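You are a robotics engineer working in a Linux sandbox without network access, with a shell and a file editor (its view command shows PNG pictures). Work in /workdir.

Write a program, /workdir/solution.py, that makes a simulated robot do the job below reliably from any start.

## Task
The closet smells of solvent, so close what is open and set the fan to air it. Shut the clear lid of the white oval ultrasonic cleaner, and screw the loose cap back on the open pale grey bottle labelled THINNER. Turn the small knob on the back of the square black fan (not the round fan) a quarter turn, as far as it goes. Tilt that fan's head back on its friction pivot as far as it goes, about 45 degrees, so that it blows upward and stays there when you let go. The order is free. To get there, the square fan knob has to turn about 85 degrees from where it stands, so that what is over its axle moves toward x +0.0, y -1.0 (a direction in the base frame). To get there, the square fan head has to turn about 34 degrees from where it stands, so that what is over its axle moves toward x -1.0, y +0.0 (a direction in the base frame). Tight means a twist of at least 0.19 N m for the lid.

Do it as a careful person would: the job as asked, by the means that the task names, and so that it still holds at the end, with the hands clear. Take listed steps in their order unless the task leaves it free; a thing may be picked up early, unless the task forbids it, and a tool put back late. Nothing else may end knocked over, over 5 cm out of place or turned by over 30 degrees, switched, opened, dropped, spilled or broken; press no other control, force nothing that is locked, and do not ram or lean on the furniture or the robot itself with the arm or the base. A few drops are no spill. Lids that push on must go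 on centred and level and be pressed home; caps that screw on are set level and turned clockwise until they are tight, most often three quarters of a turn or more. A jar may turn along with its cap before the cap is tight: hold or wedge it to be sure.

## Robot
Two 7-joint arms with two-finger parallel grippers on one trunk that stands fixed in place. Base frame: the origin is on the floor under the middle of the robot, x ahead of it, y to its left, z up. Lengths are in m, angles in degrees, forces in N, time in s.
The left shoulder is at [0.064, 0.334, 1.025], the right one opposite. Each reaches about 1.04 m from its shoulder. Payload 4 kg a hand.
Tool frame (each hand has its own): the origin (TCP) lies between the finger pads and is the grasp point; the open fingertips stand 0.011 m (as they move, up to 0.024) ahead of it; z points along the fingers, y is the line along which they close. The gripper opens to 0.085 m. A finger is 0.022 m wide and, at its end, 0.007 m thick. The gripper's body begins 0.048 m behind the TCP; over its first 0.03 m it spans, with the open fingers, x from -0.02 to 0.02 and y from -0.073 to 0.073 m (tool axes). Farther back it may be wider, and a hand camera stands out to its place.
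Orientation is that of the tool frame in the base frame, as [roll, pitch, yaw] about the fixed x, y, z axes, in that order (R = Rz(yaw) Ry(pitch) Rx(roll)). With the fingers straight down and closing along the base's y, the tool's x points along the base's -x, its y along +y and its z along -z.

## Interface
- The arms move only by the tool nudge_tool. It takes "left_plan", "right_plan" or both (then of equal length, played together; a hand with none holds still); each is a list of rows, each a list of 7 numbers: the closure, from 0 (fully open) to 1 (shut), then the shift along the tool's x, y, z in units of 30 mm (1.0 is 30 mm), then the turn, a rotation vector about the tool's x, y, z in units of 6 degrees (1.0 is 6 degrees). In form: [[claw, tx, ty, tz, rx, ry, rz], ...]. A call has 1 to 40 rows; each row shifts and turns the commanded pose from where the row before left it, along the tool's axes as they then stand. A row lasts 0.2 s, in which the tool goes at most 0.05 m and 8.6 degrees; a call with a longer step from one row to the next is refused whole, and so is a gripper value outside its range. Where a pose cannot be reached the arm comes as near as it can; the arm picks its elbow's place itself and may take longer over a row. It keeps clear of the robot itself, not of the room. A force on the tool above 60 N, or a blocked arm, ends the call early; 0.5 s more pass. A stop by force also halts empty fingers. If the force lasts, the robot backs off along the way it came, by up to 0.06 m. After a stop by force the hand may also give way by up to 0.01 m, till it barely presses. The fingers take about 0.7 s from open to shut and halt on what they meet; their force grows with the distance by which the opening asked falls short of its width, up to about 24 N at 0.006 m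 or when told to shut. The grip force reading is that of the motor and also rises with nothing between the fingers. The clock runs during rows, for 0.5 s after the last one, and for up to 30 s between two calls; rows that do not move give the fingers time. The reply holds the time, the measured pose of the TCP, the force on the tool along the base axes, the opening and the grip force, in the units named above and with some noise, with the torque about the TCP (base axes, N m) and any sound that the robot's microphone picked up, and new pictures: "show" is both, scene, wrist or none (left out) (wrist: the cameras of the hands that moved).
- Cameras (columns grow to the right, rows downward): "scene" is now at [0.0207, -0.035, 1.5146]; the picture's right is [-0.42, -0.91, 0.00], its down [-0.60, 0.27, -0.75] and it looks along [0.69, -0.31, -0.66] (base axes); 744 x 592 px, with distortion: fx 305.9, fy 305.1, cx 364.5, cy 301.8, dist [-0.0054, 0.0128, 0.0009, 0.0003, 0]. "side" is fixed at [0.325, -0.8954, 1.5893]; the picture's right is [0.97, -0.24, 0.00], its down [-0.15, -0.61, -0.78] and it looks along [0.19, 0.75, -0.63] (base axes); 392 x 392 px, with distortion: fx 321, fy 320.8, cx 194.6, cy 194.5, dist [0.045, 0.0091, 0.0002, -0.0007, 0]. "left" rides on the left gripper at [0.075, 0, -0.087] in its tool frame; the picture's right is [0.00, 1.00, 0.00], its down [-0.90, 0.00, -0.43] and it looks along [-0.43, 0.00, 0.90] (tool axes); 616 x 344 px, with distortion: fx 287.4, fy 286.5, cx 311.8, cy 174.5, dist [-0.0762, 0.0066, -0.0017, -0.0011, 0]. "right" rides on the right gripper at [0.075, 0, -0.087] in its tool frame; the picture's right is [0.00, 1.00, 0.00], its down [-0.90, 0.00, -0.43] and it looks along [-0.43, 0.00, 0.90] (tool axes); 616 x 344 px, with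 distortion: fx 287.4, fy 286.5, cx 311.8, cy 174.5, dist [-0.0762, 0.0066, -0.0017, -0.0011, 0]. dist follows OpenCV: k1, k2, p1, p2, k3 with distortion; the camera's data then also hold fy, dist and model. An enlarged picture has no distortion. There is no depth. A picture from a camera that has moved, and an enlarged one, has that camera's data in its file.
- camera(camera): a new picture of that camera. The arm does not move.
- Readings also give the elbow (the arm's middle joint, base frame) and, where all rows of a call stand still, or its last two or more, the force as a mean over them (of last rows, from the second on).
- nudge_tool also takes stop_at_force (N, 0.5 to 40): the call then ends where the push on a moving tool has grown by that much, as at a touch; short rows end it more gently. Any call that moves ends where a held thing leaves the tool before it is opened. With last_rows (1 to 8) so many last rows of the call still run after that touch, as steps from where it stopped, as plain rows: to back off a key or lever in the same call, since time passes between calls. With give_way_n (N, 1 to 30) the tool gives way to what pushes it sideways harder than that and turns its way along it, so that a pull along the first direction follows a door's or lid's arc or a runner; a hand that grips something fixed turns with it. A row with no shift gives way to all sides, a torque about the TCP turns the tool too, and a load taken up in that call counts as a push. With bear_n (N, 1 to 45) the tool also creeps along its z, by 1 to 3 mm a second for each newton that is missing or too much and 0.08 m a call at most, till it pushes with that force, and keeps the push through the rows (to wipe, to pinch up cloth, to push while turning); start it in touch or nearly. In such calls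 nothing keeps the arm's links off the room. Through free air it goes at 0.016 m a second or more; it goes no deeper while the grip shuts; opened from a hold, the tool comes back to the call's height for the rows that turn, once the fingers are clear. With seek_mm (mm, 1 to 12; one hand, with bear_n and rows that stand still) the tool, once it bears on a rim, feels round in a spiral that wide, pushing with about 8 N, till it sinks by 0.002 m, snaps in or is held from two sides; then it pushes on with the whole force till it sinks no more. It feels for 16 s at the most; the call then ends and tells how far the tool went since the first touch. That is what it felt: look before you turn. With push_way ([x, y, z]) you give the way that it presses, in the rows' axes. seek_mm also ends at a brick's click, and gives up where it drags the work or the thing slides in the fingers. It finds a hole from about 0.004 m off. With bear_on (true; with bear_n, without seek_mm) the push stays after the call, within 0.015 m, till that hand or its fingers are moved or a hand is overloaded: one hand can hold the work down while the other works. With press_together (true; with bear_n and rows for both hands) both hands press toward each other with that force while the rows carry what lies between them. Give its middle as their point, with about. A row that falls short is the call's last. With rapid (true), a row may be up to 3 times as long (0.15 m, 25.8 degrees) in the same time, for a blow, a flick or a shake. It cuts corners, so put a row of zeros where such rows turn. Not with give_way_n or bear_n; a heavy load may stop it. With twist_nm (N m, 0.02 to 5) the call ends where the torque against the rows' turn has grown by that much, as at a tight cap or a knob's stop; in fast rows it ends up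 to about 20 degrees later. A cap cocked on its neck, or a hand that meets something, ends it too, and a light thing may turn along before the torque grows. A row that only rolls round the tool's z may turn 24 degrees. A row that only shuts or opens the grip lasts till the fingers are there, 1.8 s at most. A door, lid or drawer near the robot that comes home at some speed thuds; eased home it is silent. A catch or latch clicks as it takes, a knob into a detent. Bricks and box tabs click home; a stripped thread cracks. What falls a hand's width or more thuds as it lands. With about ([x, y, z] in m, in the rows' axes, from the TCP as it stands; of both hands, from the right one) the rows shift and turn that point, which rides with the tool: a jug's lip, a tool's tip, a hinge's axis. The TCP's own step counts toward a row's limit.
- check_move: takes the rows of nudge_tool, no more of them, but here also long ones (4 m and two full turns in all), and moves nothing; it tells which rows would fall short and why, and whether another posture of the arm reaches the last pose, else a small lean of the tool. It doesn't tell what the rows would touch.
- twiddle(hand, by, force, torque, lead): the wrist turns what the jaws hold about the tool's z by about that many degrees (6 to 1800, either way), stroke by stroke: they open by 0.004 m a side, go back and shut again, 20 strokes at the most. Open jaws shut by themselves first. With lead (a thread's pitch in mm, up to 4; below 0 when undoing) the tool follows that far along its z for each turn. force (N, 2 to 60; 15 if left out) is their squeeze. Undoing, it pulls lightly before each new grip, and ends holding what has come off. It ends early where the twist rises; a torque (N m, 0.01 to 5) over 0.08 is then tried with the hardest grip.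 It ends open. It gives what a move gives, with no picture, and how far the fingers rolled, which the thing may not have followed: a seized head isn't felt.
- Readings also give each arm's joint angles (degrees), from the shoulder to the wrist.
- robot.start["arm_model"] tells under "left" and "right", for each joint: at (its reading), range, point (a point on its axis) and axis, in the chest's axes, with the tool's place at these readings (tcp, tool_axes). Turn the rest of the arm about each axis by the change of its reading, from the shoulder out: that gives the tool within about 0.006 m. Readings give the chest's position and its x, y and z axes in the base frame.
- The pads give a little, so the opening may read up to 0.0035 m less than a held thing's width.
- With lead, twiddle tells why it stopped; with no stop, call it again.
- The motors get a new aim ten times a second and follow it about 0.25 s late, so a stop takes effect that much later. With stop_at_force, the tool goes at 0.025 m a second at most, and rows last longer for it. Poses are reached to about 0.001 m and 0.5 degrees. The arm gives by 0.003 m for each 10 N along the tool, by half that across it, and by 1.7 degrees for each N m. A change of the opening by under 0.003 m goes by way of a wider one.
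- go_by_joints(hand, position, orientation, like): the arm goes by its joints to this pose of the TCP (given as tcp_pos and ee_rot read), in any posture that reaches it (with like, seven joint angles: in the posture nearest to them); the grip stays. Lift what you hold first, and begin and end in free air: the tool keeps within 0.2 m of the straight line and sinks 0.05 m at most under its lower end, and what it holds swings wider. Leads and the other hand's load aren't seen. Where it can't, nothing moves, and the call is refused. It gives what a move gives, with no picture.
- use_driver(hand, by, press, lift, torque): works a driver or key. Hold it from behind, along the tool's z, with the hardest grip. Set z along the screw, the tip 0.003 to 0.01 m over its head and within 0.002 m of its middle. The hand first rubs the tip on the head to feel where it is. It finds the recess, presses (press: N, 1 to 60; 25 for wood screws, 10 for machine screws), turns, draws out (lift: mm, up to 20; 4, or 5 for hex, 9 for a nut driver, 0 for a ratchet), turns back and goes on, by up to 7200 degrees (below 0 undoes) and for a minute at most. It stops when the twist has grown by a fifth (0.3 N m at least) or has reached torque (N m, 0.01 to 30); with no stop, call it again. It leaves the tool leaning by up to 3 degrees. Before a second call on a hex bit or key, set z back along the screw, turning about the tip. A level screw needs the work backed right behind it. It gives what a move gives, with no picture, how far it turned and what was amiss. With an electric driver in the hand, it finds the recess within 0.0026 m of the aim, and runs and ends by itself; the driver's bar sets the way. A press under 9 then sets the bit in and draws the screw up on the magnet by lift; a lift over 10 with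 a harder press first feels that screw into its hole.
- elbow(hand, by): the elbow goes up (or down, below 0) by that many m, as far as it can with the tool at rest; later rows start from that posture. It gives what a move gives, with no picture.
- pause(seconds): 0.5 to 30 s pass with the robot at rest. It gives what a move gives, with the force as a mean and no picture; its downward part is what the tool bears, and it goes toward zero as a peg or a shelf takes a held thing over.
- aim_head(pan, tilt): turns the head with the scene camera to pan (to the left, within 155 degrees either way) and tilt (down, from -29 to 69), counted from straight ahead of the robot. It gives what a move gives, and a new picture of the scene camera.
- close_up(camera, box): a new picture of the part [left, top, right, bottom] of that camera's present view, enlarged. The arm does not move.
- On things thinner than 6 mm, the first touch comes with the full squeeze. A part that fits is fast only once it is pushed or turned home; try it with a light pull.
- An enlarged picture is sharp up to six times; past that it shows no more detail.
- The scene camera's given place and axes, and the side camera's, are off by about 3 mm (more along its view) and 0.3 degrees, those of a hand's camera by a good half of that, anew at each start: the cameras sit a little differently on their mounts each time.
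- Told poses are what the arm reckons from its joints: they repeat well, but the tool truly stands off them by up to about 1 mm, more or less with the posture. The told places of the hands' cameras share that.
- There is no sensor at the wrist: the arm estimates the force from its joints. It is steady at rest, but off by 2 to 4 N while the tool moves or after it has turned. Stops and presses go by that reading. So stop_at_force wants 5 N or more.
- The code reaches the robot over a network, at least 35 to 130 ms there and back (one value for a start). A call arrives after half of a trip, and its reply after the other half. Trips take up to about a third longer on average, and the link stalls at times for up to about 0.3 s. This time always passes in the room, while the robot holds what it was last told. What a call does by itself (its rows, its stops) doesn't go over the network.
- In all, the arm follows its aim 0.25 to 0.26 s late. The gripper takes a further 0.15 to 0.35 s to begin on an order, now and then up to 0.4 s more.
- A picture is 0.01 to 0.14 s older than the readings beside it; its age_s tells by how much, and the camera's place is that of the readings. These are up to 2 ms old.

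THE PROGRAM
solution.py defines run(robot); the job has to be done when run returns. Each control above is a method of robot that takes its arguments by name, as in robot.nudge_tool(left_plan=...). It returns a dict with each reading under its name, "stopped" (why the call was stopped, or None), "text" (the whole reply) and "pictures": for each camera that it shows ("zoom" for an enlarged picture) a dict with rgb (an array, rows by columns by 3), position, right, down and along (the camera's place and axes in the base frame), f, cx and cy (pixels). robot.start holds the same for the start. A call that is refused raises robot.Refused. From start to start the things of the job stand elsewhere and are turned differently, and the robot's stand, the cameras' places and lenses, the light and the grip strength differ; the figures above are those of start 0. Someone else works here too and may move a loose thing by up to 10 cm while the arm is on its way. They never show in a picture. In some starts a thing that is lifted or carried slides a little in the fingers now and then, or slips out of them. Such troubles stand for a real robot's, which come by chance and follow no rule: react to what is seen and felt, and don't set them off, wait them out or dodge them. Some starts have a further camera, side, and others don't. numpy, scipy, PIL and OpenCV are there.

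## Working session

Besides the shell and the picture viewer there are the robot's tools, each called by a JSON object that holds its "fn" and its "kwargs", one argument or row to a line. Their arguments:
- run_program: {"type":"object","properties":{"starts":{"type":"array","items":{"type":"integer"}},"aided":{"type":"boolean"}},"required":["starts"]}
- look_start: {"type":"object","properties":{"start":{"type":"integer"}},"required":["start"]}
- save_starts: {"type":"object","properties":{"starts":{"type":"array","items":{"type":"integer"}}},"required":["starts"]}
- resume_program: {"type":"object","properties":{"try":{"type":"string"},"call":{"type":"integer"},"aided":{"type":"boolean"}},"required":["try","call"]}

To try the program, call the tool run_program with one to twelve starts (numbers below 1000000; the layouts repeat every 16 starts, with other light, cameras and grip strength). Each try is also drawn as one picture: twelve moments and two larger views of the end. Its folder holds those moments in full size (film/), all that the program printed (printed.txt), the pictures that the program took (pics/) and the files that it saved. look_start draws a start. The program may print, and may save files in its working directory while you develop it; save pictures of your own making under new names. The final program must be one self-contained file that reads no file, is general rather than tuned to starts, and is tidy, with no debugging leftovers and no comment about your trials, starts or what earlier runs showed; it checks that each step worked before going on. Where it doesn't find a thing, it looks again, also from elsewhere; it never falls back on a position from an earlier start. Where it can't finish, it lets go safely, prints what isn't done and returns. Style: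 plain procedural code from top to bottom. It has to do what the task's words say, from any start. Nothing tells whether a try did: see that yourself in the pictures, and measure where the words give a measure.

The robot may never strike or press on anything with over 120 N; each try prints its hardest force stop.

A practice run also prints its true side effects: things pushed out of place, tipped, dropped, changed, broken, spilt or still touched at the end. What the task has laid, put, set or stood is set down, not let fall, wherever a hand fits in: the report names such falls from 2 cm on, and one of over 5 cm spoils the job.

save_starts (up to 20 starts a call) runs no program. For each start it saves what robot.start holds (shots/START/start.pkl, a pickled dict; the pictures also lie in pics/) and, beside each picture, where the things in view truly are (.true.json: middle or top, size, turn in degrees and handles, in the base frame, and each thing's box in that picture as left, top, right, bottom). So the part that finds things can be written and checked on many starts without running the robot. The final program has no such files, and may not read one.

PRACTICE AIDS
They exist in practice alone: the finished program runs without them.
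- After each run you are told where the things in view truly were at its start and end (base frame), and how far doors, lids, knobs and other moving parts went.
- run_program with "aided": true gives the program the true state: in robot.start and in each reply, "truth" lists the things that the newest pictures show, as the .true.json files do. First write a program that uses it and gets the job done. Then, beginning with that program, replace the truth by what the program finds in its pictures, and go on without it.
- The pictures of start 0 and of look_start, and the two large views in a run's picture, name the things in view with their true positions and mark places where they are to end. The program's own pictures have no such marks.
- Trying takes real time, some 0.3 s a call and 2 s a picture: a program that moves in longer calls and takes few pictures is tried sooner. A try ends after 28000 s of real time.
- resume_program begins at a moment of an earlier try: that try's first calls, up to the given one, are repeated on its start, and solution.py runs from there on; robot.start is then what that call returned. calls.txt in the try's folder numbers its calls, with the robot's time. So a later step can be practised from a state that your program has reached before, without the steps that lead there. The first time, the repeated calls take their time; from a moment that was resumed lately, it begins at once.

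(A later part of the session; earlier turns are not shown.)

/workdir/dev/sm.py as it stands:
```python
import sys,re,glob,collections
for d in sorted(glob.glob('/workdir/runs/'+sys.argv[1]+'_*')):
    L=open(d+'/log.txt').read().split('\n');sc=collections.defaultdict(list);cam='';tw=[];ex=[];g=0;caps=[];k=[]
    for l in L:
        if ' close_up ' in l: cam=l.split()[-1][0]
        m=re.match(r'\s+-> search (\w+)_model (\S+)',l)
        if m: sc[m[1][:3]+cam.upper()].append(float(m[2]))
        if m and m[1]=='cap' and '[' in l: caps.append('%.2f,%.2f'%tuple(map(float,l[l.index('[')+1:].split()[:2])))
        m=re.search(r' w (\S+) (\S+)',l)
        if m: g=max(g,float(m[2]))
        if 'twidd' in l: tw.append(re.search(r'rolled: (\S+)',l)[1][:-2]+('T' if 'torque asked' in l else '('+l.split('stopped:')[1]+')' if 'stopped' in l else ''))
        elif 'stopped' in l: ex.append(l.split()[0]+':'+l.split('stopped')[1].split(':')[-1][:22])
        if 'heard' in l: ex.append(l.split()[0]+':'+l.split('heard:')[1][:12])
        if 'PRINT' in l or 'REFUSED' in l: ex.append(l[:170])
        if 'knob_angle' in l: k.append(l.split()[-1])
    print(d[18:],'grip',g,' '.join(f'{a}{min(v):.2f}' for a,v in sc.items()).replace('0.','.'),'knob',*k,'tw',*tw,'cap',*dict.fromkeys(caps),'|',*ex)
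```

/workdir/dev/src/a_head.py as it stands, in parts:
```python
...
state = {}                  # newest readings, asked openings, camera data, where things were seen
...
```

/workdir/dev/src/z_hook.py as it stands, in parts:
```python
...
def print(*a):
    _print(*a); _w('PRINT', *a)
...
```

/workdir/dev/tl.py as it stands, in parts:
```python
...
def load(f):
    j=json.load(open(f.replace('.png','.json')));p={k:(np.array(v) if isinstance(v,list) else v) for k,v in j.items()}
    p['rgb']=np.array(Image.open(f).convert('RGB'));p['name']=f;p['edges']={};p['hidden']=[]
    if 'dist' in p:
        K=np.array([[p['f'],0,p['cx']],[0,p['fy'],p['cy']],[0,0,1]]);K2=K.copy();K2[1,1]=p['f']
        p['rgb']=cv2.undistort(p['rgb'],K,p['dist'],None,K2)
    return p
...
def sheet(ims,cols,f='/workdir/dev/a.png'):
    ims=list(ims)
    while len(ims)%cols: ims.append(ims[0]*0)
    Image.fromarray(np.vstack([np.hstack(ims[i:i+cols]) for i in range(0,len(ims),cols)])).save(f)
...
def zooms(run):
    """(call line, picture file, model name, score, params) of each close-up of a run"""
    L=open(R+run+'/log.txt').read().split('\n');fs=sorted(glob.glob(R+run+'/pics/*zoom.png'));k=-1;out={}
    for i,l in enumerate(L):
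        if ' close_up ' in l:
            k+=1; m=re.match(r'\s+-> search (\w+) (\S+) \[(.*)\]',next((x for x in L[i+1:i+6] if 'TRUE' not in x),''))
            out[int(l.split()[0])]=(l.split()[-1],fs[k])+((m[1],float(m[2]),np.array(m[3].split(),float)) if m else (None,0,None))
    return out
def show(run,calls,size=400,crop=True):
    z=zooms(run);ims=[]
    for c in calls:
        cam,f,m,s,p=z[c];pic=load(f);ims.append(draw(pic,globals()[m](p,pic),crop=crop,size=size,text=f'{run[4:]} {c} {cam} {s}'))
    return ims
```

{"fn": "run_program", "kwargs": {
  "starts": [0,1,12,13,6,9],
  "aided": true
}}

```text
start 0: the program ran to its end; ended at 248 s after 95 calls; force stops 0; side effects: none; picture: runs/025_start0/film.png
truly, at the start (base frame, m): ultrasonic cleaner lid middle [0.868, -0.237, 0.99], turned to 94.0 degrees (shut 0.0, open 100.0); thinner bottle middle [0.546, 0.059, 0.894], turned -95.0 degrees; square fan knob middle [0.487, -0.479, 0.936], turned to 0.0 degrees (shut 0.0, open 90.0); square fan head middle [0.522, -0.52, 0.895], turned to 8.0 degrees (shut -30.0, open 45.0); support raft middle [0.69, 0.04, 1.294], turned -90.0 degrees; tapered printer hood middle [0.706, 0.082, 1.104], turned -91.0 degrees; support raft middle [0.67, 0.125, 1.279], turned -90.0 degrees; parts tray middle [0.7, 0.094, 1.277], turned -91.0 degrees; wash jar lid middle [0.672, -0.103, 0.887], turned -90.0 degrees; tapered printer clean button middle [0.601, 0.053, 0.849], slid to -0.0 (shut 0.0, open 0.002); plastic scraper middle [0.48, -0.159, 0.808], turned -148.0 degrees; drill bit card middle [0.805, -0.09, 1.304], turned -90.0 degrees; lid middle [0.45, 0.11, 0.811], turned -90.0 degrees; tapered printer power button middle [0.603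, 0.123, 0.849], slid to -0.0 (shut 0.0, open 0.002); tapered printer middle [0.706, 0.082, 1.015], turned -91.0 degrees; wash jar middle [0.672, -0.103, 0.846], turned -90.0 degrees
truly, at the end (base frame, m): ultrasonic cleaner lid middle [0.868, -0.237, 0.99], turned to 94.0 degrees (shut 0.0, open 100.0); thinner bottle middle [0.459, 0.031, 0.894], turned -76.0 degrees; square fan knob middle [0.487, -0.479, 0.936], turned to 0.0 degrees (shut 0.0, open 90.0); square fan head middle [0.522, -0.52, 0.895], turned to 8.0 degrees (shut -30.0, open 45.0); lid middle [0.459, 0.031, 0.98], turned 40.0 degrees; printed turret middle [0.454, 0.293, 0.816], turned -90.0 degrees; printed collar middle [0.467, 0.32, 0.809], turned 110.0 degrees; printed collar middle [0.441, 0.27, 0.808], turned 160.0 degrees; printed collar middle [0.46, 0.257, 0.812], turned 60.0 degrees; printed collar middle [0.496, 0.307, 0.814], turned 10.0 degrees; printed turret middle [0.489, 0.268, 0.818], turned -40.0 degrees; parts dish middle [0.478, 0.285, 0.808], turned -90.0 degrees; support raft middle [0.67, 0.125, 1.279], turned -90.0 degrees; support raft middle [0.715, 0.452, 1.259], turned -86.0 degrees; wash basket middle [0.69, -0.79, 1.093], turned -100.0 degrees; square fan middle [0.52, -0.52, 0.853], turned 90.0 degrees
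truly, parts that move: ultrasonic cleaner lid turns from 0 (shut) to 100 (open) degrees: 94 at the start, 94 to 94 on the way, 94 at the end; square fan knob turns from 0 (shut) to 90 (open) degrees: 0 at the start, 0 to 0 on the way, 0 at the end; square fan head turns from -30 (shut) to 45 (open) degrees: 8 at the start, 8 to 8 on the way, 8 at the end; tapered printer clean button slides from 0 (shut) to 2 (open) mm: -0 at the start, -0 to -0 on the way, -0 at the end; tapered printer power button slides from 0 (shut) to 2 (open) mm: -0 at the start, -0 to -0 on the way, -0 at the end; airbrush trigger slides from 0 (shut) to 3 (open) mm: -0 at the start, -0 to -0 on the way, -0 at the end; black tweezers leg turns from 0 (shut) to 2 (open) degrees: -0 at the start, -0 to -0 on the way, -0 at the end; tapered printer print button slides from 0 (shut) to 2 (open) mm: -0 at the start, -0 to -0 on the way, -0 at the end

start 1: the program ran to its end; ended at 226 s after 93 calls; force stops 0; side effects: none; picture: runs/025_start1/film.png
truly, at the start (base frame, m): ultrasonic cleaner lid middle [0.868, -0.237, 0.99], turned to 94.0 degrees (shut 0.0, open 100.0); thinner bottle middle [0.522, 0.078, 0.894], turned -102.0 degrees; square fan knob middle [0.487, -0.479, 0.936], turned to 0.0 degrees (shut 0.0, open 90.0); square fan head middle [0.522, -0.52, 0.895], turned to 8.0 degrees (shut -30.0, open 45.0); tapered printer hood middle [0.706, 0.082, 1.104], turned -91.0 degrees; support raft middle [0.67, 0.125, 1.279], turned -90.0 degrees; parts tray middle [0.7, 0.094, 1.277], turned -91.0 degrees; tapered printer clean button middle [0.601, 0.053, 0.849], slid to -0.0 (shut 0.0, open 0.002); tapered printer print button middle [0.602,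 0.088, 0.849], slid to -0.0 (shut 0.0, open 0.002); tapered printer power button middle [0.603, 0.123, 0.849], slid to -0.0 (shut 0.0, open 0.002); lid middle [0.45, 0.11, 0.811], turned -90.0 degrees; wash jar lid middle [0.672, -0.103, 0.887], turned -90.0 degrees; tapered printer middle [0.706, 0.082, 1.015], turned -91.0 degrees; nozzle case middle [0.5, 0.158, 0.808], turned -102.0 degrees; drill bit card middle [0.805, -0.09, 1.304], turned -90.0 degrees; printed paddle middle [0.568, 0.187, 0.808], turned -102.0 degrees
truly, at the end (base frame, m): ultrasonic cleaner lid middle [0.868, -0.237, 0.99], turned to 94.0 degrees (shut 0.0, open 100.0); thinner bottle middle [0.519, 0.077, 0.894], turned -101.0 degrees; square fan knob middle [0.487, -0.479, 0.936], turned to 0.0 degrees (shut 0.0, open 90.0); square fan head middle [0.522, -0.52, 0.895], turned to 8.0 degrees (shut -30.0, open 45.0); lid middle [0.519, 0.077, 0.98], turned 2.0 degrees; printed turret middle [0.454, 0.293, 0.816], turned -90.0 degrees; printed collar middle [0.467, 0.32, 0.809], turned 110.0 degrees; printed collar middle [0.441, 0.27, 0.808], turned 160.0 degrees; printed collar middle [0.496, 0.307, 0.814], turned 10.0 degrees; printed collar middle [0.46, 0.257, 0.812], turned 60.0 degrees; printed turret middle [0.489, 0.268, 0.818], turned -40.0 degrees; parts dish middle [0.478, 0.285, 0.808], turned -90.0 degrees; support raft middle [0.67, 0.125, 1.279], turned -90.0 degrees; support raft middle [0.715, 0.452, 1.259], turned -86.0 degrees; square fan middle [0.52, -0.52, 0.853], turned 90.0 degrees; wrapped screen middle [0.595, 0.515, 0.883], turned -89.0 degrees
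truly, parts that move: ultrasonic cleaner lid turns from 0 (shut) to 100 (open) degrees: 94 at the start, 94 to 94 on the way, 94 at the end; square fan knob turns from 0 (shut) to 90 (open) degrees: 0 at the start, 0 to 0 on the way, 0 at the end; square fan head turns from -30 (shut) to 45 (open) degrees: 8 at the start, 8 to 8 on the way, 8 at the end; tapered printer clean button slides from 0 (shut) to 2 (open) mm: -0 at the start, -0 to -0 on the way, -0 at the end; tapered printer print button slides from 0 (shut) to 2 (open) mm: -0 at the start, -0 to -0 on the way, -0 at the end; tapered printer power button slides from 0 (shut) to 2 (open) mm: -0 at the start, -0 to -0 on the way, -0 at the end; black tweezers leg turns from 0 (shut) to 2 (open) degrees: -0 at the start, -0 to -0 on the way, -0 at the end

start 12: the program ran to its end; ended at 250 s after 95 calls; force stops 0; side effects: none; picture: runs/025_start12/film.png
truly, at the start (base frame, m): ultrasonic cleaner lid middle [0.868, -0.237, 0.99], turned to 94.0 degrees (shut 0.0, open 100.0); thinner bottle middle [0.529, 0.064, 0.894], turned 57.0 degrees; square fan knob middle [0.487, -0.479, 0.936], turned to 0.0 degrees (shut 0.0, open 90.0); square fan head middle [0.522, -0.52, 0.895], turned to 8.0 degrees (shut -30.0, open 45.0); support raft middle [0.69, 0.04, 1.294], turned -90.0 degrees; tapered printer hood middle [0.706, 0.082, 1.104], turned -91.0 degrees; support raft middle [0.67, 0.125, 1.279], turned -90.0 degrees; parts tray middle [0.7, 0.094, 1.277], turned -91.0 degrees; wash jar lid middle [0.672, -0.103, 0.887], turned -90.0 degrees; tapered printer clean button middle [0.601, 0.053, 0.849], slid to -0.0 (shut 0.0, open 0.002); tapered printer print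 button middle [0.602, 0.088, 0.849], slid to -0.0 (shut 0.0, open 0.002); plastic scraper middle [0.48, -0.159, 0.808], turned -148.0 degrees; drill bit card middle [0.805, -0.09, 1.304], turned -90.0 degrees; lid middle [0.45, 0.11, 0.811], turned -90.0 degrees; tapered printer power button middle [0.603, 0.123, 0.849], slid to -0.0 (shut 0.0, open 0.002); tapered printer middle [0.706, 0.082, 1.015], turned -91.0 degrees
truly, at the end (base frame, m): ultrasonic cleaner lid middle [0.868, -0.237, 0.99], turned to 94.0 degrees (shut 0.0, open 100.0); thinner bottle middle [0.559, 0.121, 0.894], turned 43.0 degrees; square fan knob middle [0.487, -0.479, 0.936], turned to 0.0 degrees (shut 0.0, open 90.0); square fan head middle [0.522, -0.52, 0.895], turned to 8.0 degrees (shut -30.0, open 45.0); lid middle [0.559, 0.121, 0.981], turned -18.0 degrees; printed turret middle [0.454, 0.293, 0.816], turned -90.0 degrees; printed collar middle [0.467, 0.32, 0.809], turned 110.0 degrees; printed collar middle [0.441, 0.27, 0.808], turned 160.0 degrees; printed collar middle [0.496, 0.307, 0.814], turned 10.0 degrees; printed collar middle [0.46, 0.257, 0.812], turned 60.0 degrees; printed turret middle [0.489, 0.268, 0.818], turned -40.0 degrees; parts dish middle [0.478, 0.285, 0.808], turned -90.0 degrees; support raft middle [0.67, 0.125, 1.279], turned -90.0 degrees; support raft middle [0.715, 0.452, 1.259], turned -86.0 degrees; square fan middle [0.52, -0.52, 0.853], turned 90.0 degrees; wrapped screen middle [0.595, 0.515, 0.883], turned -89.0 degrees
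truly, parts that move: ultrasonic cleaner lid turns from 0 (shut) to 100 (open) degrees: 94 at the start, 94 to 94 on the way, 94 at the end; square fan knob turns from 0 (shut) to 90 (open) degrees: 0 at the start, 0 to 0 on the way, 0 at the end; square fan head turns from -30 (shut) to 45 (open) degrees: 8 at the start, 8 to 8 on the way, 8 at the end; tapered printer clean button slides from 0 (shut) to 2 (open) mm: -0 at the start, -0 to -0 on the way, -0 at the end; tapered printer print button slides from 0 (shut) to 2 (open) mm: -0 at the start, -0 to -0 on the way, -0 at the end; tapered printer power button slides from 0 (shut) to 2 (open) mm: -0 at the start, -0 to -0 on the way, -0 at the end; carton flap turns from 0 (shut) to 120 (open) degrees: 0 at the start, 0 to 0 on the way, 0 at the end; airbrush trigger slides from 0 (shut) to 3 (open) mm: -0 at the start, -0 to -0 on the way, -0 at the end

start 13: the program ran to its end; ended at 226 s after 95 calls; force stops 0; side effects: none; picture: runs/025_start13/film.png
truly, at the start (base frame, m): ultrasonic cleaner lid middle [0.869, -0.237, 0.99], turned to 94.0 degrees (shut 0.0, open 100.0); thinner bottle middle [0.537, 0.045, 0.894], turned 112.0 degrees; square fan knob middle [0.487, -0.479, 0.936], turned to 0.0 degrees (shut 0.0, open 90.0); square fan head middle [0.522, -0.52, 0.895], turned to 8.0 degrees (shut -30.0, open 45.0); tapered printer hood middle [0.706, 0.082, 1.104], turned -91.0 degrees; support raft middle [0.67, 0.125, 1.279], turned -90.0 degrees; support raft middle [0.69, 0.04, 1.294], turned -90.0 degrees; parts tray middle [0.7, 0.094, 1.277], turned -91.0 degrees; tapered printer clean button middle [0.601, 0.053, 0.849], slid to -0.0 (shut 0.0, open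 0.002); tapered printer print button middle [0.602, 0.088, 0.849], slid to -0.0 (shut 0.0, open 0.002); wash jar lid middle [0.672, -0.103, 0.887], turned -90.0 degrees; lid middle [0.45, 0.11, 0.811], turned -90.0 degrees; tapered printer power button middle [0.603, 0.123, 0.849], slid to -0.0 (shut 0.0, open 0.002); dust blower middle [0.535, -0.358, 0.832], turned -152.0 degrees; parts lifter middle [0.454, -0.326, 0.808], turned -166.0 degrees; tapered printer middle [0.706, 0.082, 1.015], turned -91.0 degrees
truly, at the end (base frame, m): ultrasonic cleaner lid middle [0.869, -0.237, 0.99], turned to 94.0 degrees (shut 0.0, open 100.0); thinner bottle middle [0.534, 0.046, 0.894], turned 107.0 degrees; square fan knob middle [0.487, -0.479, 0.936], turned to 0.0 degrees (shut 0.0, open 90.0); square fan head middle [0.522, -0.52, 0.895], turned to 8.0 degrees (shut -30.0, open 45.0); printed turret middle [0.454, 0.293, 0.816], turned -90.0 degrees; lid middle [0.534, 0.046, 0.981], turned -5.0 degrees; printed collar middle [0.467, 0.32, 0.809], turned 110.0 degrees; printed collar middle [0.441, 0.27, 0.808], turned 160.0 degrees; printed collar middle [0.496, 0.307, 0.814], turned 10.0 degrees; printed collar middle [0.46, 0.257, 0.812], turned 60.0 degrees; printed turret middle [0.489, 0.268, 0.818], turned -40.0 degrees; parts dish middle [0.478, 0.285, 0.808], turned -90.0 degrees; support raft middle [0.67, 0.125, 1.279], turned -90.0 degrees; support raft middle [0.715, 0.452, 1.259], turned -86.0 degrees; square fan middle [0.52, -0.52, 0.853], turned 90.0 degrees; wrapped screen middle [0.595, 0.515, 0.883], turned -89.0 degrees
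truly, parts that move: ultrasonic cleaner lid turns from 0 (shut) to 100 (open) degrees: 94 at the start, 94 to 94 on the way, 94 at the end; square fan knob turns from 0 (shut) to 90 (open) degrees: 0 at the start, 0 to 0 on the way, 0 at the end; square fan head turns from -30 (shut) to 45 (open) degrees: 8 at the start, 8 to 8 on the way, 8 at the end; tapered printer clean button slides from 0 (shut) to 2 (open) mm: -0 at the start, -0 to -0 on the way, -0 at the end; tapered printer print button slides from 0 (shut) to 2 (open) mm: -0 at the start, -0 to -0 on the way, -0 at the end; tapered printer power button slides from 0 (shut) to 2 (open) mm: -0 at the start, -0 to -0 on the way, -0 at the end; airbrush trigger slides from 0 (shut) to 3 (open) mm: -0 at the start, -0 to -0 on the way, -0 at the end; black tweezers leg turns from 0 (shut) to 2 (open) degrees: -0 at the start, -0 to -0 on the way, -0 at the end

start 6: the program ran to its end; ended at 271 s after 101 calls; force stops 0; side effects: thinner was pushed out of place; picture: runs/025_start6/film.png
truly, at the start (base frame, m): ultrasonic cleaner lid middle [0.868, -0.237, 0.99], turned to 94.0 degrees (shut 0.0, open 100.0); thinner bottle middle [0.526, 0.041, 0.894], turned 10.0 degrees; square fan knob middle [0.487, -0.479, 0.936], turned to 0.0 degrees (shut 0.0, open 90.0); square fan head middle [0.522, -0.52, 0.895], turned to 8.0 degrees (shut -30.0, open 45.0); tapered printer hood middle [0.706, 0.082, 1.104], turned -91.0 degrees; support raft middle [0.69, 0.04, 1.294], turned -90.0 degrees; support raft middle [0.67, 0.125, 1.279], turned -90.0 degrees; parts tray middle [0.7, 0.094, 1.277], turned -91.0 degrees; tapered printer clean button middle [0.601, 0.053,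 0.849], slid to -0.0 (shut 0.0, open 0.002); wash jar lid middle [0.672, -0.103, 0.887], turned -90.0 degrees; tapered printer print button middle [0.602, 0.088, 0.849], slid to -0.0 (shut 0.0, open 0.002); lid middle [0.45, 0.11, 0.811], turned -90.0 degrees; tapered printer power button middle [0.603, 0.123, 0.849], slid to -0.0 (shut 0.0, open 0.002); drill bit card middle [0.805, -0.09, 1.304], turned -90.0 degrees; tapered printer middle [0.706, 0.082, 1.015], turned -91.0 degrees; plastic scraper middle [0.48, -0.159, 0.808], turned -148.0 degrees
truly, at the end (base frame, m): ultrasonic cleaner lid middle [0.868, -0.237, 0.99], turned to 94.0 degrees (shut 0.0, open 100.0); thinner bottle middle [0.431, 0.163, 0.896], turned 27.0 degrees; square fan knob middle [0.487, -0.479, 0.936], turned to 0.0 degrees (shut 0.0, open 90.0); square fan head middle [0.522, -0.52, 0.895], turned to 8.0 degrees (shut -30.0, open 45.0); printed turret middle [0.454, 0.293, 0.816], turned -90.0 degrees; printed collar middle [0.467, 0.32, 0.809], turned 110.0 degrees; printed collar middle [0.441, 0.27, 0.808], turned 160.0 degrees; printed collar middle [0.496, 0.307, 0.814], turned 10.0 degrees; printed collar middle [0.46, 0.257, 0.812], turned 60.0 degrees; printed turret middle [0.489, 0.268, 0.818], turned -40.0 degrees; parts dish middle [0.478, 0.285, 0.808], turned -90.0 degrees; support raft middle [0.67, 0.125, 1.279], turned -90.0 degrees; support raft middle [0.715, 0.452, 1.259], turned -86.0 degrees; square fan middle [0.52, -0.52, 0.853], turned 90.0 degrees; wrapped screen middle [0.595, 0.515, 0.883], turned -89.0 degrees; printed collar middle [0.599, 0.337, 0.818], turned -90.0 degrees
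truly, parts that move: ultrasonic cleaner lid turns from 0 (shut) to 100 (open) degrees: 94 at the start, 94 to 94 on the way, 94 at the end; square fan knob turns from 0 (shut) to 90 (open) degrees: 0 at the start, 0 to 0 on the way, 0 at the end; square fan head turns from -30 (shut) to 45 (open) degrees: 8 at the start, 8 to 8 on the way, 8 at the end; tapered printer clean button slides from 0 (shut) to 2 (open) mm: -0 at the start, -0 to -0 on the way, -0 at the end; tapered printer print button slides from 0 (shut) to 2 (open) mm: -0 at the start, -0 to -0 on the way, -0 at the end; tapered printer power button slides from 0 (shut) to 2 (open) mm: -0 at the start, -0 to -0 on the way, -0 at the end; carton flap turns from 0 (shut) to 120 (open) degrees: 0 at the start, 0 to 0 on the way, 0 at the end; airbrush trigger slides from 0 (shut) to 3 (open) mm: -0 at the start, -0 to -0 on the way, -0 at the end
Trouble in screwing the cap on the bottle: the bottle is no longer to be seen.
Trouble in screwing the cap on the bottle: the bottle was not found.
Trouble in screwing the cap on the bottle: the bottle was not found.
Trouble in screwing the cap on the bottle: the bottle was not found.
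Not done: screwing the cap on the bottle.

start 9: the program ran to its end; ended at 235 s after 99 calls; force stops 0; side effects: none; picture: runs/025_start9/film.png
truly, at the start (base frame, m): ultrasonic cleaner lid middle [0.868, -0.237, 0.99], turned to 94.0 degrees (shut 0.0, open 100.0); thinner bottle middle [0.534, 0.04, 0.894], turned -108.0 degrees; square fan knob middle [0.487, -0.479, 0.936], turned to 0.0 degrees (shut 0.0, open 90.0); square fan head middle [0.522, -0.52, 0.895], turned to 8.0 degrees (shut -30.0, open 45.0); tapered printer hood middle [0.706, 0.082, 1.104], turned -91.0 degrees; support raft middle [0.69, 0.04, 1.294], turned -90.0 degrees; support raft middle [0.67, 0.125, 1.279], turned -90.0 degrees; parts tray middle [0.7, 0.094, 1.277], turned -91.0 degrees; tapered printer clean button middle [0.601, 0.053, 0.849], slid to -0.0 (shut 0.0, open 0.002); tapered printer print button middle [0.602, 0.088, 0.849], slid to -0.0 (shut 0.0, open 0.002); wash jar lid middle [0.672, -0.103, 0.887], turned -90.0 degrees; lid middle [0.45, 0.11, 0.811], turned -90.0 degrees; tapered printer power button middle [0.603, 0.123, 0.849], slid to -0.0 (shut 0.0, open 0.002); tapered printer middle [0.706, 0.082, 1.015], turned -91.0 degrees; drill bit card middle [0.805, -0.09, 1.304], turned -90.0 degrees; nozzle case middle [0.5, 0.158, 0.808], turned -102.0 degrees
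truly, at the end (base frame, m): ultrasonic cleaner lid middle [0.868, -0.237, 0.99], turned to 94.0 degrees (shut 0.0, open 100.0); thinner bottle middle [0.531, 0.041, 0.894], turned -106.0 degrees; square fan knob middle [0.487, -0.479, 0.936], turned to 0.0 degrees (shut 0.0, open 90.0); square fan head middle [0.522, -0.52, 0.895], turned to 8.0 degrees (shut -30.0, open 45.0); printed turret middle [0.454, 0.293, 0.816], turned -90.0 degrees; printed collar middle [0.467, 0.32, 0.809], turned 110.0 degrees; printed collar middle [0.441, 0.27, 0.808], turned 160.0 degrees; printed collar middle [0.46, 0.257, 0.812], turned 60.0 degrees; printed collar middle [0.496, 0.307, 0.814], turned 10.0 degrees; lid middle [0.531, 0.041, 0.98], turned 13.0 degrees; printed turret middle [0.489, 0.268, 0.818], turned -40.0 degrees; parts dish middle [0.478, 0.285, 0.808], turned -90.0 degrees; support raft middle [0.67, 0.125, 1.279], turned -90.0 degrees; support raft middle [0.715, 0.452, 1.259], turned -86.0 degrees; square fan middle [0.52, -0.52, 0.853], turned 90.0 degrees; wrapped screen middle [0.595, 0.515, 0.883], turned -89.0 degrees
truly, parts that move: ultrasonic cleaner lid turns from 0 (shut) to 100 (open) degrees: 94 at the start, 94 to 94 on the way, 94 at the end; square fan knob turns from 0 (shut) to 90 (open) degrees: 0 at the start, 0 to 0 on the way, 0 at the end; square fan head turns from -30 (shut) to 45 (open) degrees: 8 at the start, 8 to 8 on the way, 8 at the end; tapered printer clean button slides from 0 (shut) to 2 (open) mm: -0 at the start, -0 to -0 on the way, -0 at the end; tapered printer print button slides from 0 (shut) to 2 (open) mm: -0 at the start, -0 to -0 on the way, -0 at the end; tapered printer power button slides from 0 (shut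) to 2 (open) mm: -0 at the start, -0 to -0 on the way, -0 at the end; black tweezers leg turns from 0 (shut) to 2 (open) degrees: -0 at the start, -0 to -0 on the way, -0 at the end; airbrush trigger slides from 0 (shut) to 3 (open) mm: -0 at the start, -0 to -0 on the way, -0 at the end
```

```bash
cd /workdir/dev; python3 sm.py 025
```

```text
start0 grip 23.9 botS.87 capS.81 botR.68 capL.77 botL.80 necL.86 necR.84 knob tw 50 50 50 50 50 2T 2T 2T cap 0.45,0.11 0.44,0.03 |
start1 grip 41.2 botS.80 capS.84 capL.74 botL.76 botR.70 necL.67 necR.79 knob tw 50 50 50 50 50 2T 1T 1T cap 0.44,0.11 0.45,0.11 0.45,0.02 0.50,0.08 |
start12 grip 26.2 botS.78 capS.84 botR.62 capL.53 botL.70 necL.76 necR.56 knob tw 50 50 50 50 50 11T 2T 2T cap 0.45,0.11 0.53,0.12 | 48: the force on the tool
start13 grip 21.0 botS.84 capS.83 capL.78 botL.50 botR.76 necL.82 necR.84 knob tw 50 50 50 50 50 2T 1T 2T cap 0.45,0.11 0.43,0.20 0.51,0.04 | 35 go_by_joints REFUSED it found no way there; nothing moved
start6 grip 22.8 botS.21 capS.82 botR.23 capL.93 botL.20 knob tw cap 0.45,0.11 | PRINT Trouble in screwing the cap on the bottle: the bottle is no longer to be seen. PRINT Trouble in screwing the cap on the bottle: the bottle was not found. PRINT Trouble in screwing the cap on the bottle: the bottle was not found. PRINT Trouble in screwing the cap on the bottle: the bottle was not found. PRINT Not done: screwing the cap on the bottle.
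start9 grip 28.3 botS.86 capS.74 capL.67 botL.53 botR.70 necL.85 necR.80 knob tw 50 50 50 50 50 2T 2T 2T cap 0.45,0.11 0.43,0.20 0.51,0.04 | 35 go_by_joints REFUSED it found no way there; nothing moved 48: the force on the tool 52: the force on the tool
```

```bash
cd /workdir/dev; sed -E 's/ Mz [^w]*w / w /' ../runs/025_start6/log.txt | grep -vE "square fan|ultras" | sed -n '28,56p' | cut -c1-150; echo; grep -E "^3[1-9] " ../runs/025_start9/log.txt | sed -E 's/ F \[.* q / q /' | cut -c1-150; python3 - <<'EOF'
from tl import *
z=zooms('025_start6');cs=[c for c,v in z.items() if v[2]=='bottle_model']
sheet(show('025_start6',cs[4:7],size=420,crop=False),3)
EOF
```

```text
      TRUE thinner bottle [0.524, 0.042, 0.894] 11.0 0
18 nudge r 39 t 46.3 p [0.4431, 0.1641, 0.8838] r [176.1, -75.8, 74.1] F [-6.7, -0.6, 12.2] w 0.0551 22.5 q [29, 54, -10, 123, 33, -69, 7]
      TRUE thinner bottle [0.443, 0.166, 0.905] 17.0 1
== let_go
19 nudge r 1 t 48.5 p [0.4432, 0.1643, 0.8841] r [175.5, -75.8, 74.6] F [-3.3, 3.9, -2.1] w 0.0777 0.0 q [29, 54, -10, 123, 33, -69, 7]
      TRUE thinner bottle [0.431, 0.163, 0.896] 27.0 15
20 nudge r 5 t 50.2 p [0.4241, 0.1072, 0.8897] r [178.9, -74.7, 70.8] F [-3.3, 1.8, -0.9] w 0.0777 0.0 q [23, 52, -9, 132, 37, -73, 9]
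21 nudge r 5 t 52.5 p [0.4236, 0.1091, 1.0787] r [175.5, -76.1, 75.0] F [-2.2, 2.1, -1.4] w 0.0777 0.1 q [17, 20, -15, 128, 48, -49, -18]
22 go_by r 0 t 56.9 p [0.4023, -0.16, 1.2267] r [128.3, -64.5, 121.4] F [-3.9, 0.6, -1.8] w 0.0777 0.1 q [-18, -5, 5, 120, 105, -84, -44]
23 go_by r 0 t 61.0 p [0.5421, -0.4477, 1.3171] r [98.2, -43.3, 77.6] F [-3.2, 0.8, -0.6] w 0.0777 0.1 q [-27, -15, -1, 120, 65, -21, -16]
24 go_by r 0 t 65.3 p [0.3635, -0.5803, 1.1356] r [148.3, -21.1, 2.4] F [-0.7, 2.4, 1.1] w 0.0777 0.1 q [-22, -12, 1, 112, 26, 50, 9]
25 go_by r 0 t 68.7 p [0.4204, -0.5497, 1.1802] r [-179.9, -0.1, 0.0] F [-0.6, 2.9, 0.0] w 0.0777 0.0 q [-31, 15, 0, 63, 0, 100, 31]
=========== REARRANGED bottle (0.445, 0.165)
== let_go
== let_go
== let_go
== let_go
== cap_bottle
== pick_cap
26 nudge l 1 t 71.4 p [0.4001, 0.3198, 1.1504] r [179.9, -0.1, -135.2] F [-0.4, 2.6, 2.9] w 0.0551 0.1 q [3, 3, 2, 83, 0, 92, 133]
27 go_by l 0 t 74.4 p [0.4213, 0.1101, 1.0511] r [179.8, 24.9, -180.0] F [0.0, 1.8, 0.3] w 0.0551 0.0 q [35, 3, -8, 107, 22, 52, 125]
28 close_up left
   -> search cap_model 0.93 [ 0.4509  0.1115  0.8108  0.1223 -0.1591]
29 close_up left
   -> search bottle_model 0.24 [0.4468 0.1613 0.988  1.    ]
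30 close_up scene
   -> search bottle_model 0.25 [0.4491 0.1634 0.988  0.    ]
PRINT Trouble in screwing the cap on the bottle: the bottle is no longer to be seen.
== let_go

31 nudge l 9 t 64.8 p [0.4298, 0.2018, 0.8279] r [-179.8, 24.8, -179.7] q [55, 27, 37, 138, 54, -7, 98]
32 nudge l 1 t 66.7 p [0.4297, 0.2019, 0.828] r [-179.8, 24.9, -179.7] q [56, 27, 37, 138, 54, -7, 98]
33 nudge l 9 t 69.5 p [0.4241, 0.2013, 1.0564] r [-179.9, 25.1, 179.8] q [24, -4, -3, 114, 15, 48, 144]
34 go_by r 0 t 72.8 p [0.3633, -0.5801, 1.1362] r [148.4, -21.3, 2.1] q [-25, -12, 0, 112, 24, 49, 10]
35 go_by_joints REFUSED it found no way there; nothing moved
36 go_by r 0 t 75.5 p [0.4793, -0.5859, 1.246] r [120.4, -39.7, 32.8] q [-27, -13, -2, 115, 43, 14, 0]
37 go_by r 0 t 78.1 p [0.5428, -0.4473, 1.3185] r [98.2, -43.3, 77.2] q [-25, -15, 0, 119, 64, -19, -15]
38 go_by r 0 t 82.2 p [0.403, -0.1597, 1.2275] r [129.0, -64.5, 120.6] q [-19, -5, 4, 120, 105, -84, -45]
39 go_by r 0 t 84.5 p [0.5155, -0.1147, 1.1093] r [-179.7, -75.0, 84.7] q [-11, 28, 0, 102, 105, -84, -49]
```

View /workdir/dev/a.png

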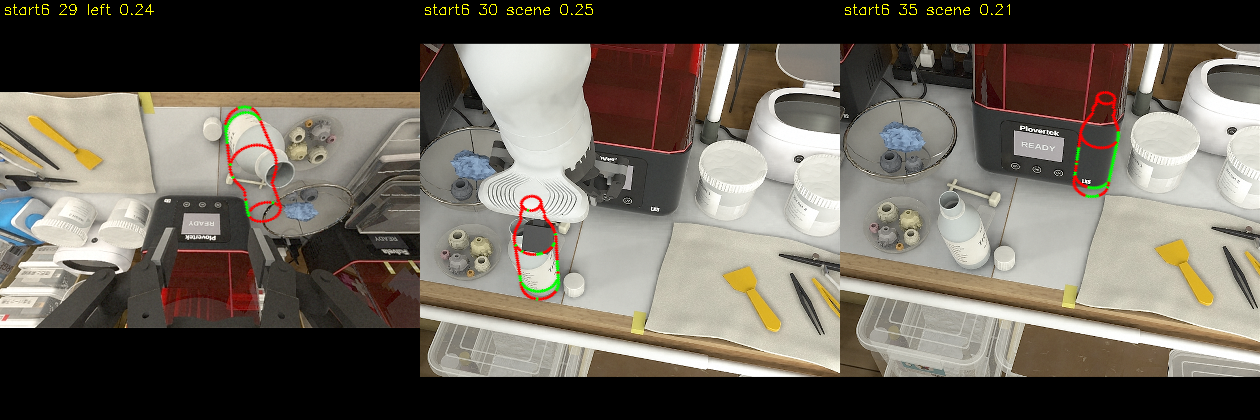

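```bash
cd /workdir/dev; cat > t7.py <<'EOF'
from tl import *
from t4 import check
import pickle,re,collections
state.update(pickle.load(open('/workdir/shots/21/start.pkl','rb')))
G=collections.defaultdict(list)
for d in sorted(sum([glob.glob(R+p+'_*') for p in sys.argv[1:]],[])):
    q={};t0=0
    for l in open(d+'/log.txt'):
        m=re.match(r'(\d+) (\w+) (l|r) \d+ t (\S+) .* q \[(.*?)\]',l)
        if m:
            b=np.array(m[5].split(','),float)
            if m[2]=='go_by' and m[3] in q:
                a=q[m[3]]
                for k in G:
                    if k[0]==m[3] and abs(np.array(k[1:])-np.r_[a,b]).max()<32: break
                else: k=(m[3],*a,*b)
                G[k].append((float(m[4])-t0,d[14:],m[1]))
            q[m[3]]=b;t0=float(m[4])
for k,v in G.items():
    print(k[0],*np.int_(k[1:8]),'>',*np.int_(k[8:]),'| n',len(v),'t %.1f-%.1f'%(min(v)[0],max(v)[0]),*(v[0][1:] if len(v)<3 else ()))
EOF
python3 t7.py 015 021 025
```

```text
r -32 15 -1 63 0 101 31 > 10 10 -2 97 18 29 65 | n 16 t 13.3-17.7
r 19 10 9 97 14 29 68 > -29 15 2 63 0 101 32 | n 16 t 4.1-5.2
r -29 15 2 63 0 101 32 > -43 1 5 105 -19 59 56 | n 32 t 20.5-37.7
r -91 5 -45 103 -13 58 52 > -31 15 0 63 0 100 31 | n 2 t 3.4-3.6 015_start1003 33
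r -46 2 3 104 -20 61 61 > -41 33 2 61 -14 97 -42 | n 16 t 5.6-6.1
r -54 20 6 91 -33 77 -11 > -53 3 -3 103 -20 61 61 | n 16 t 4.1-4.5
r -53 3 -3 103 -20 61 61 > -32 15 -1 63 0 100 31 | n 30 t 3.0-6.7
l 5 3 3 83 0 92 133 > 53 4 -2 106 25 57 112 | n 25 t 2.8-3.1
r -32 15 -1 63 0 100 31 > -25 -11 0 111 24 50 10 | n 24 t 3.3-3.7
r -25 -11 0 111 24 50 10 > -26 -15 0 119 66 -20 -16 | n 22 t 4.3-4.4
r -26 -15 0 119 66 -20 -16 > -20 -5 4 120 105 -84 -45 | n 24 t 3.9-4.1
r -20 -5 4 120 105 -84 -45 > -15 23 1 110 108 -88 -44 | n 30 t 1.9-2.5
l 48 5 -5 104 24 57 114 > 44 17 -4 89 23 57 121 | n 22 t 1.7-2.7
r -13 33 0 116 104 -80 -30 > -17 24 0 109 109 -88 -44 | n 22 t 1.4-2.4
l 46 14 -4 88 22 62 121 > 36 27 -3 62 1 90 140 | n 20 t 2.2-2.8
l 23 30 -28 62 14 90 95 > -2 3 -4 83 0 92 133 | n 22 t 2.3-2.9
r -22 -5 2 120 105 -84 -45 > -28 -14 -2 120 65 -21 -16 | n 24 t 3.9-4.1
r -28 -14 -2 120 65 -21 -16 > -23 -12 1 112 25 49 9 | n 23 t 4.3-4.5
r -23 -12 1 112 25 49 9 > -31 15 0 63 0 100 31 | n 23 t 3.2-3.4
r 8 19 -7 127 52 -50 -24 > -23 -5 1 120 104 -84 -44 | n 17 t 2.7-5.1
l -40 34 -100 106 46 60 148 > 46 13 -3 94 23 56 120 | n 1 t 5.8-5.8 025_start0 42
r -24 -12 0 111 24 50 10 > -25 -13 0 116 43 14 -1 | n 2 t 2.6-2.7 025_start13 36
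r -25 -13 0 116 43 14 -1 > -25 -15 0 120 65 -20 -15 | n 2 t 2.5-2.6 025_start13 37
l 36 0 -9 101 20 63 126 > 0 3 0 83 0 92 133 | n 2 t 2.4-2.7 025_start6 34
l 0 3 0 83 0 92 133 > 37 17 -3 67 4 91 139 | n 3 t 16.1-17.7
l 37 17 -3 67 4 91 139 > 4 3 3 84 0 92 134 | n 3 t 3.0-3.0
r -31 15 0 63 0 100 31 > 24 -20 -3 119 27 43 -41 | n 3 t 4.5-4.6
r 24 -20 -3 119 27 43 -41 > -30 15 1 63 0 100 32 | n 3 t 5.0-5.1
l 4 3 3 84 0 92 134 > 9 2 14 85 0 87 -175 | n 3 t 16.3-16.4
l 9 2 14 85 0 87 -175 > 1 3 0 83 0 92 133 | n 3 t 16.8-16.9
```

```bash
cd /workdir/runs; for d in 025_start9 021_start33026 021_start55032 015_start6007; do echo $d; awk '/measure_over_neck/{f=1} /== hold_bottle/{f=0} f' $d/log.txt | grep -vE "close_up|square" | sed -E 's/ Mz .* q \[[^]]*\]//; s/ t [0-9.]+//; s/stopped.*/STOP/; s/ +/ /g' | head -19| cut -c1-140; done
```

```text
025_start9
 -> measure_over_neck (array([0.0034, 0.0023, 0.016 ]), array([-0.4149, -0.0008, -0.9099]), array([-0.0009, 0.0024, 0.0504]))
45 nudge l 2 p [0.5308, 0.0408, 1.0405] r [-179.9, 24.3, -179.6] F [-1.7, 0.1, -0.3]
 TRUE lid [0.534, 0.041, 1.026] -78.0 4
 -> search neck_model 0.85 [0.5342 0.0415 0.9889]
 -> search neck_model 0.81 [0.5339 0.0415 0.9892]
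 -> measure_over_neck (array([0.0027, 0.0019, 0.0137]), array([-0.4611, 0.0023, -0.8874]), array([-0.0003, 0.0012, 0.0379]))
48 nudge l 25 p [0.5298, 0.0387, 1.013] r [-180.0, 27.7, 180.0] F [0.4, 0.1, -0.4] STOP
 TRUE lid [0.534, 0.039, 0.999] -78.0 0
49 nudge l 6 p [0.5296, 0.0397, 1.0382] r [179.7, 27.4, 179.9] F [0.3, 1.6, 0.2]
 TRUE lid [0.534, 0.04, 1.024] -78.0 1
 -> search neck_model 0.85 [0.5338 0.0415 0.9887]
 -> search neck_model 0.82 [0.5338 0.0417 0.9893]
 -> measure_over_neck (array([0.0026, 0.0019, 0.0138]), array([-0.4607, -0.0015, -0.8876]), array([-0.0002, 0.0002, 0.036 ]))
52 nudge l 24 p [0.5293, 0.0398, 0.9978] r [179.7, 27.4, 179.9] F [-0.9, -0.7, 0.1] STOP
 TRUE thinner bottle [0.532, 0.041, 0.894] -108.0 0
 TRUE lid [0.533, 0.04, 0.984] -78.0 1
53 nudge l 1 p [0.5293, 0.0398, 0.9978] r [179.7, 27.4, 179.9] F [-0.8, -0.9, 0.0]
 TRUE lid [0.532, 0.041, 0.983] -78.0 0
54 nudge l 4 p [0.5015, 0.0393, 1.0509] r [179.8, 27.4, 179.8] F [0.3, -0.3, -1.7]
021_start33026
 -> measure_over_neck (array([ 0.0018, -0.0007, 0.016 ]), array([-0.4121, 0.0042, -0.9111]), array([ 0.0001, -0.0004, 0.0504]))
75 nudge l 2 p [0.5395, 0.0265, 1.0388] r [-179.9, 24.6, -179.8] F [-0.9, -0.1, 2.0]
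 -> search neck_model 0.76 [0.5453 0.0254 0.9883]
 -> search neck_model 0.8 [0.5449 0.0245 0.9879]
 -> measure_over_neck (array([ 0.0012, -0.0005, 0.0162]), array([-0.4127, 0.0027, -0.9108]), array([-0.0002, 0.0005, 0.0353]))
78 nudge l 24 p [0.5404, 0.0245, 1.0143] r [179.6, 24.5, 179.4] F [0.2, 1.3, -1.5] STOP
79 nudge l 6 p [0.5392, 0.0266, 1.0395] r [179.7, 24.0, -180.0] F [-1.5, -0.1, 0.7]
 -> search neck_model 0.71 [0.5451 0.0254 0.9884]
 -> search neck_model 0.8 [0.5449 0.0242 0.9881]
 -> measure_over_neck (array([ 0.0015, -0.0003, 0.0158]), array([-0.4138, 0.004 , -0.9103]), array([-0.0008, 0.001 , 0.036 ]))
82 nudge l 24 p [0.5408, 0.0256, 0.9992] r [179.6, 24.5, -180.0] F [1.9, -0.8, -1.1] STOP
83 nudge l 1 p [0.5408, 0.0256, 0.9991] r [179.6, 24.5, -180.0] F [2.9, -0.1, -1.0]
84 nudge l 4 p [0.5147, 0.0256, 1.0541] r [179.6, 24.5, -180.0] F [3.8, 0.0, -3.9]
85 nudge l 1 p [0.5164, 0.0251, 1.0795] r [179.6, 24.5, -180.0] F [1.8, 0.5, -1.7]
021_start55032
 -> measure_over_neck (array([0.0019, 0.0004, 0.0162]), array([-0.4161, 0.0031, -0.9093]), array([ 0.0015, -0.0004, 0.05 ]))
76 nudge l 2 p [0.4598, 0.0423, 1.0406] r [179.9, 24.5, 179.8] F [0.4, -0.5, 0.2]
 -> search neck_model 0.59 [0.4649 0.0423 0.9893]
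 -> search neck_model 0.78 [0.4664 0.0413 0.9891]
 -> measure_over_neck (array([0.0021, 0.0004, 0.0161]), array([-0.415 , 0.0064, -0.9098]), array([-0.0003, 0.0004, 0.0358]))
79 nudge l 24 p [0.4601, 0.0405, 1.0158] r [179.8, 24.8, 180.0] F [-0.7, 2.4, -0.4] STOP
80 nudge l 6 p [0.4594, 0.042, 1.0413] r [179.4, 24.2, 179.9] F [0.2, 0.7, -1.2]
 -> search neck_model 0.6 [0.4644 0.0422 0.9894]
 -> search neck_model 0.75 [0.4664 0.0411 0.9892]
 -> measure_over_neck (array([0.0023, 0.0003, 0.0162]), array([-0.416 , 0.0046, -0.9094]), array([-0.0005, 0.0002, 0.0362]))
83 nudge l 24 p [0.4599, 0.0427, 1.0005] r [179.8, 24.8, 180.0] F [0.7, 1.6, 0.5] STOP
84 nudge l 1 p [0.4599, 0.0427, 1.0005] r [179.8, 24.8, 180.0] F [0.1, 1.3, 0.1]
85 nudge l 4 p [0.4338, 0.0424, 1.0549] r [179.8, 24.8, 180.0] F [-1.6, 2.0, 1.1]
86 nudge l 1 p [0.4357, 0.0427, 1.0802] r [179.8, 24.8, -179.9] F [-0.3, 0.2, 0.3]
015_start6007
 -> measure_over_neck (array([0.0015, 0.0015, 0.0165]), array([-0.4115, 0.0024, -0.9114]), array([-0.0018, 0.0024, 0.0497]))
75 nudge l 2 p [0.5585, 0.0073, 1.0398] r [179.6, 24.4, 179.9] F [-1.1, 0.6, 0.2]
 -> search neck_model 0.96 [0.564 0.008 0.9886]
 -> search neck_model 0.8 [0.5624 0.0091 0.9877]
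 -> measure_over_neck (array([0.0017, 0.0011, 0.0163]), array([-0.4131, 0.0044, -0.9107]), array([-0.0003, 0.0005, 0.0357]))
78 nudge l 23 p [0.5597, 0.0054, 1.0151] r [179.6, 24.4, 179.9] F [0.2, 0.0, 0.4] STOP
79 nudge l 6 p [0.5589, 0.008, 1.04] r [179.7, 24.5, 179.9] F [2.1, -1.2, -3.0]
 -> search neck_model 0.9 [0.5637 0.0082 0.9887]
 -> search neck_model 0.83 [0.5624 0.0088 0.9879]
 -> measure_over_neck (array([0.0022, 0.0013, 0.0163]), array([-0.4143, 0.0006, -0.9101]), array([-0. , 0.0013, 0.0356]))
82 nudge l 23 p [0.5589, 0.0066, 0.9999] r [-179.7, 24.1, 179.7] F [-1.3, 1.2, 4.0] STOP
83 nudge l 1 p [0.5589, 0.0066, 0.9999] r [-179.7, 24.1, 179.7] F [-0.9, 1.3, 3.0]
84 nudge l 5 p [0.5337, 0.007, 1.0547] r [-179.7, 24.1, 179.7] F [-0.1, 0.0, 0.0]
85 nudge l 1 p [0.5347, 0.0068, 1.0794] r [-179.7, 24.0, 179.6] F [-1.8, -0.7, 0.5]
```

```bash
cd /workdir/dev; cat > t8.py <<'EOF'
from tl import *
import re
for d in sorted(sum([glob.glob(R+p+'_*') for p in sys.argv[1:]],[])):
    pose=None;goal=None;o=[]
    for l in open(d+'/log.txt'):
        m=re.match(r'(\d+) (\w+) l (\d+) t (\S+) p (\[.*?\]) r (\[.*?\])',l)
        if m:
            pose=np.array(eval(m[5])),Rotation.from_euler('xyz',eval(m[6]),degrees=True).as_matrix()
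            if goal is not None and int(m[3])>7:
                e=(pose[0]+pose[1]@off-goal)*1000
                o.append('(%.1f %.1f | %.1f)'%tuple(e))
            else: goal=None
        if 'measure_over_neck (' in l:
            off,up,rel=eval(l.split('measure_over_neck')[1].replace('array','np.array'))
            goal=pose[0]+pose[1]@off-rel
    print(d[14:],*o)
EOF
python3 t8.py 015 021 025
```

```text
015_start1003 (0.2 -0.0 | -4.5)
015_start2019 (-0.1 0.2 | -4.8)
015_start30004 (-0.6 0.6 | -3.9)
015_start4006 (-0.1 1.0 | -4.3)
015_start50009 (0.0 -0.1 | -5.2)
015_start6007 (0.9 -1.4 | 11.0) (-0.1 -0.3 | -4.5)
021_start110079 (0.8 -0.5 | -3.9)
021_start11008 (0.0 0.3 | -4.3)
021_start22017 (-0.2 -0.0 | -3.9)
021_start33026 (0.7 -1.4 | 10.8) (0.9 0.0 | -4.3)
021_start44021 (0.5 -1.1 | -3.9)
021_start55032 (0.1 -1.4 | 11.0) (0.2 0.8 | -4.6)
021_start66042 (0.2 0.5 | -4.4)
021_start77052 (0.4 -0.2 | -4.1)
021_start88061 (0.8 -0.3 | -4.2)
021_start99070 (-0.3 0.5 | -4.4)
025_start0 (-0.5 0.2 | -4.3)
025_start1 (0.3 -1.4 | -4.5)
025_start12 (0.7 -0.1 | -4.8)
025_start13 (-0.5 -0.5 | -4.3)
025_start6
025_start9 (-0.5 -0.9 | 10.6) (-0.5 0.3 | -4.4)
```

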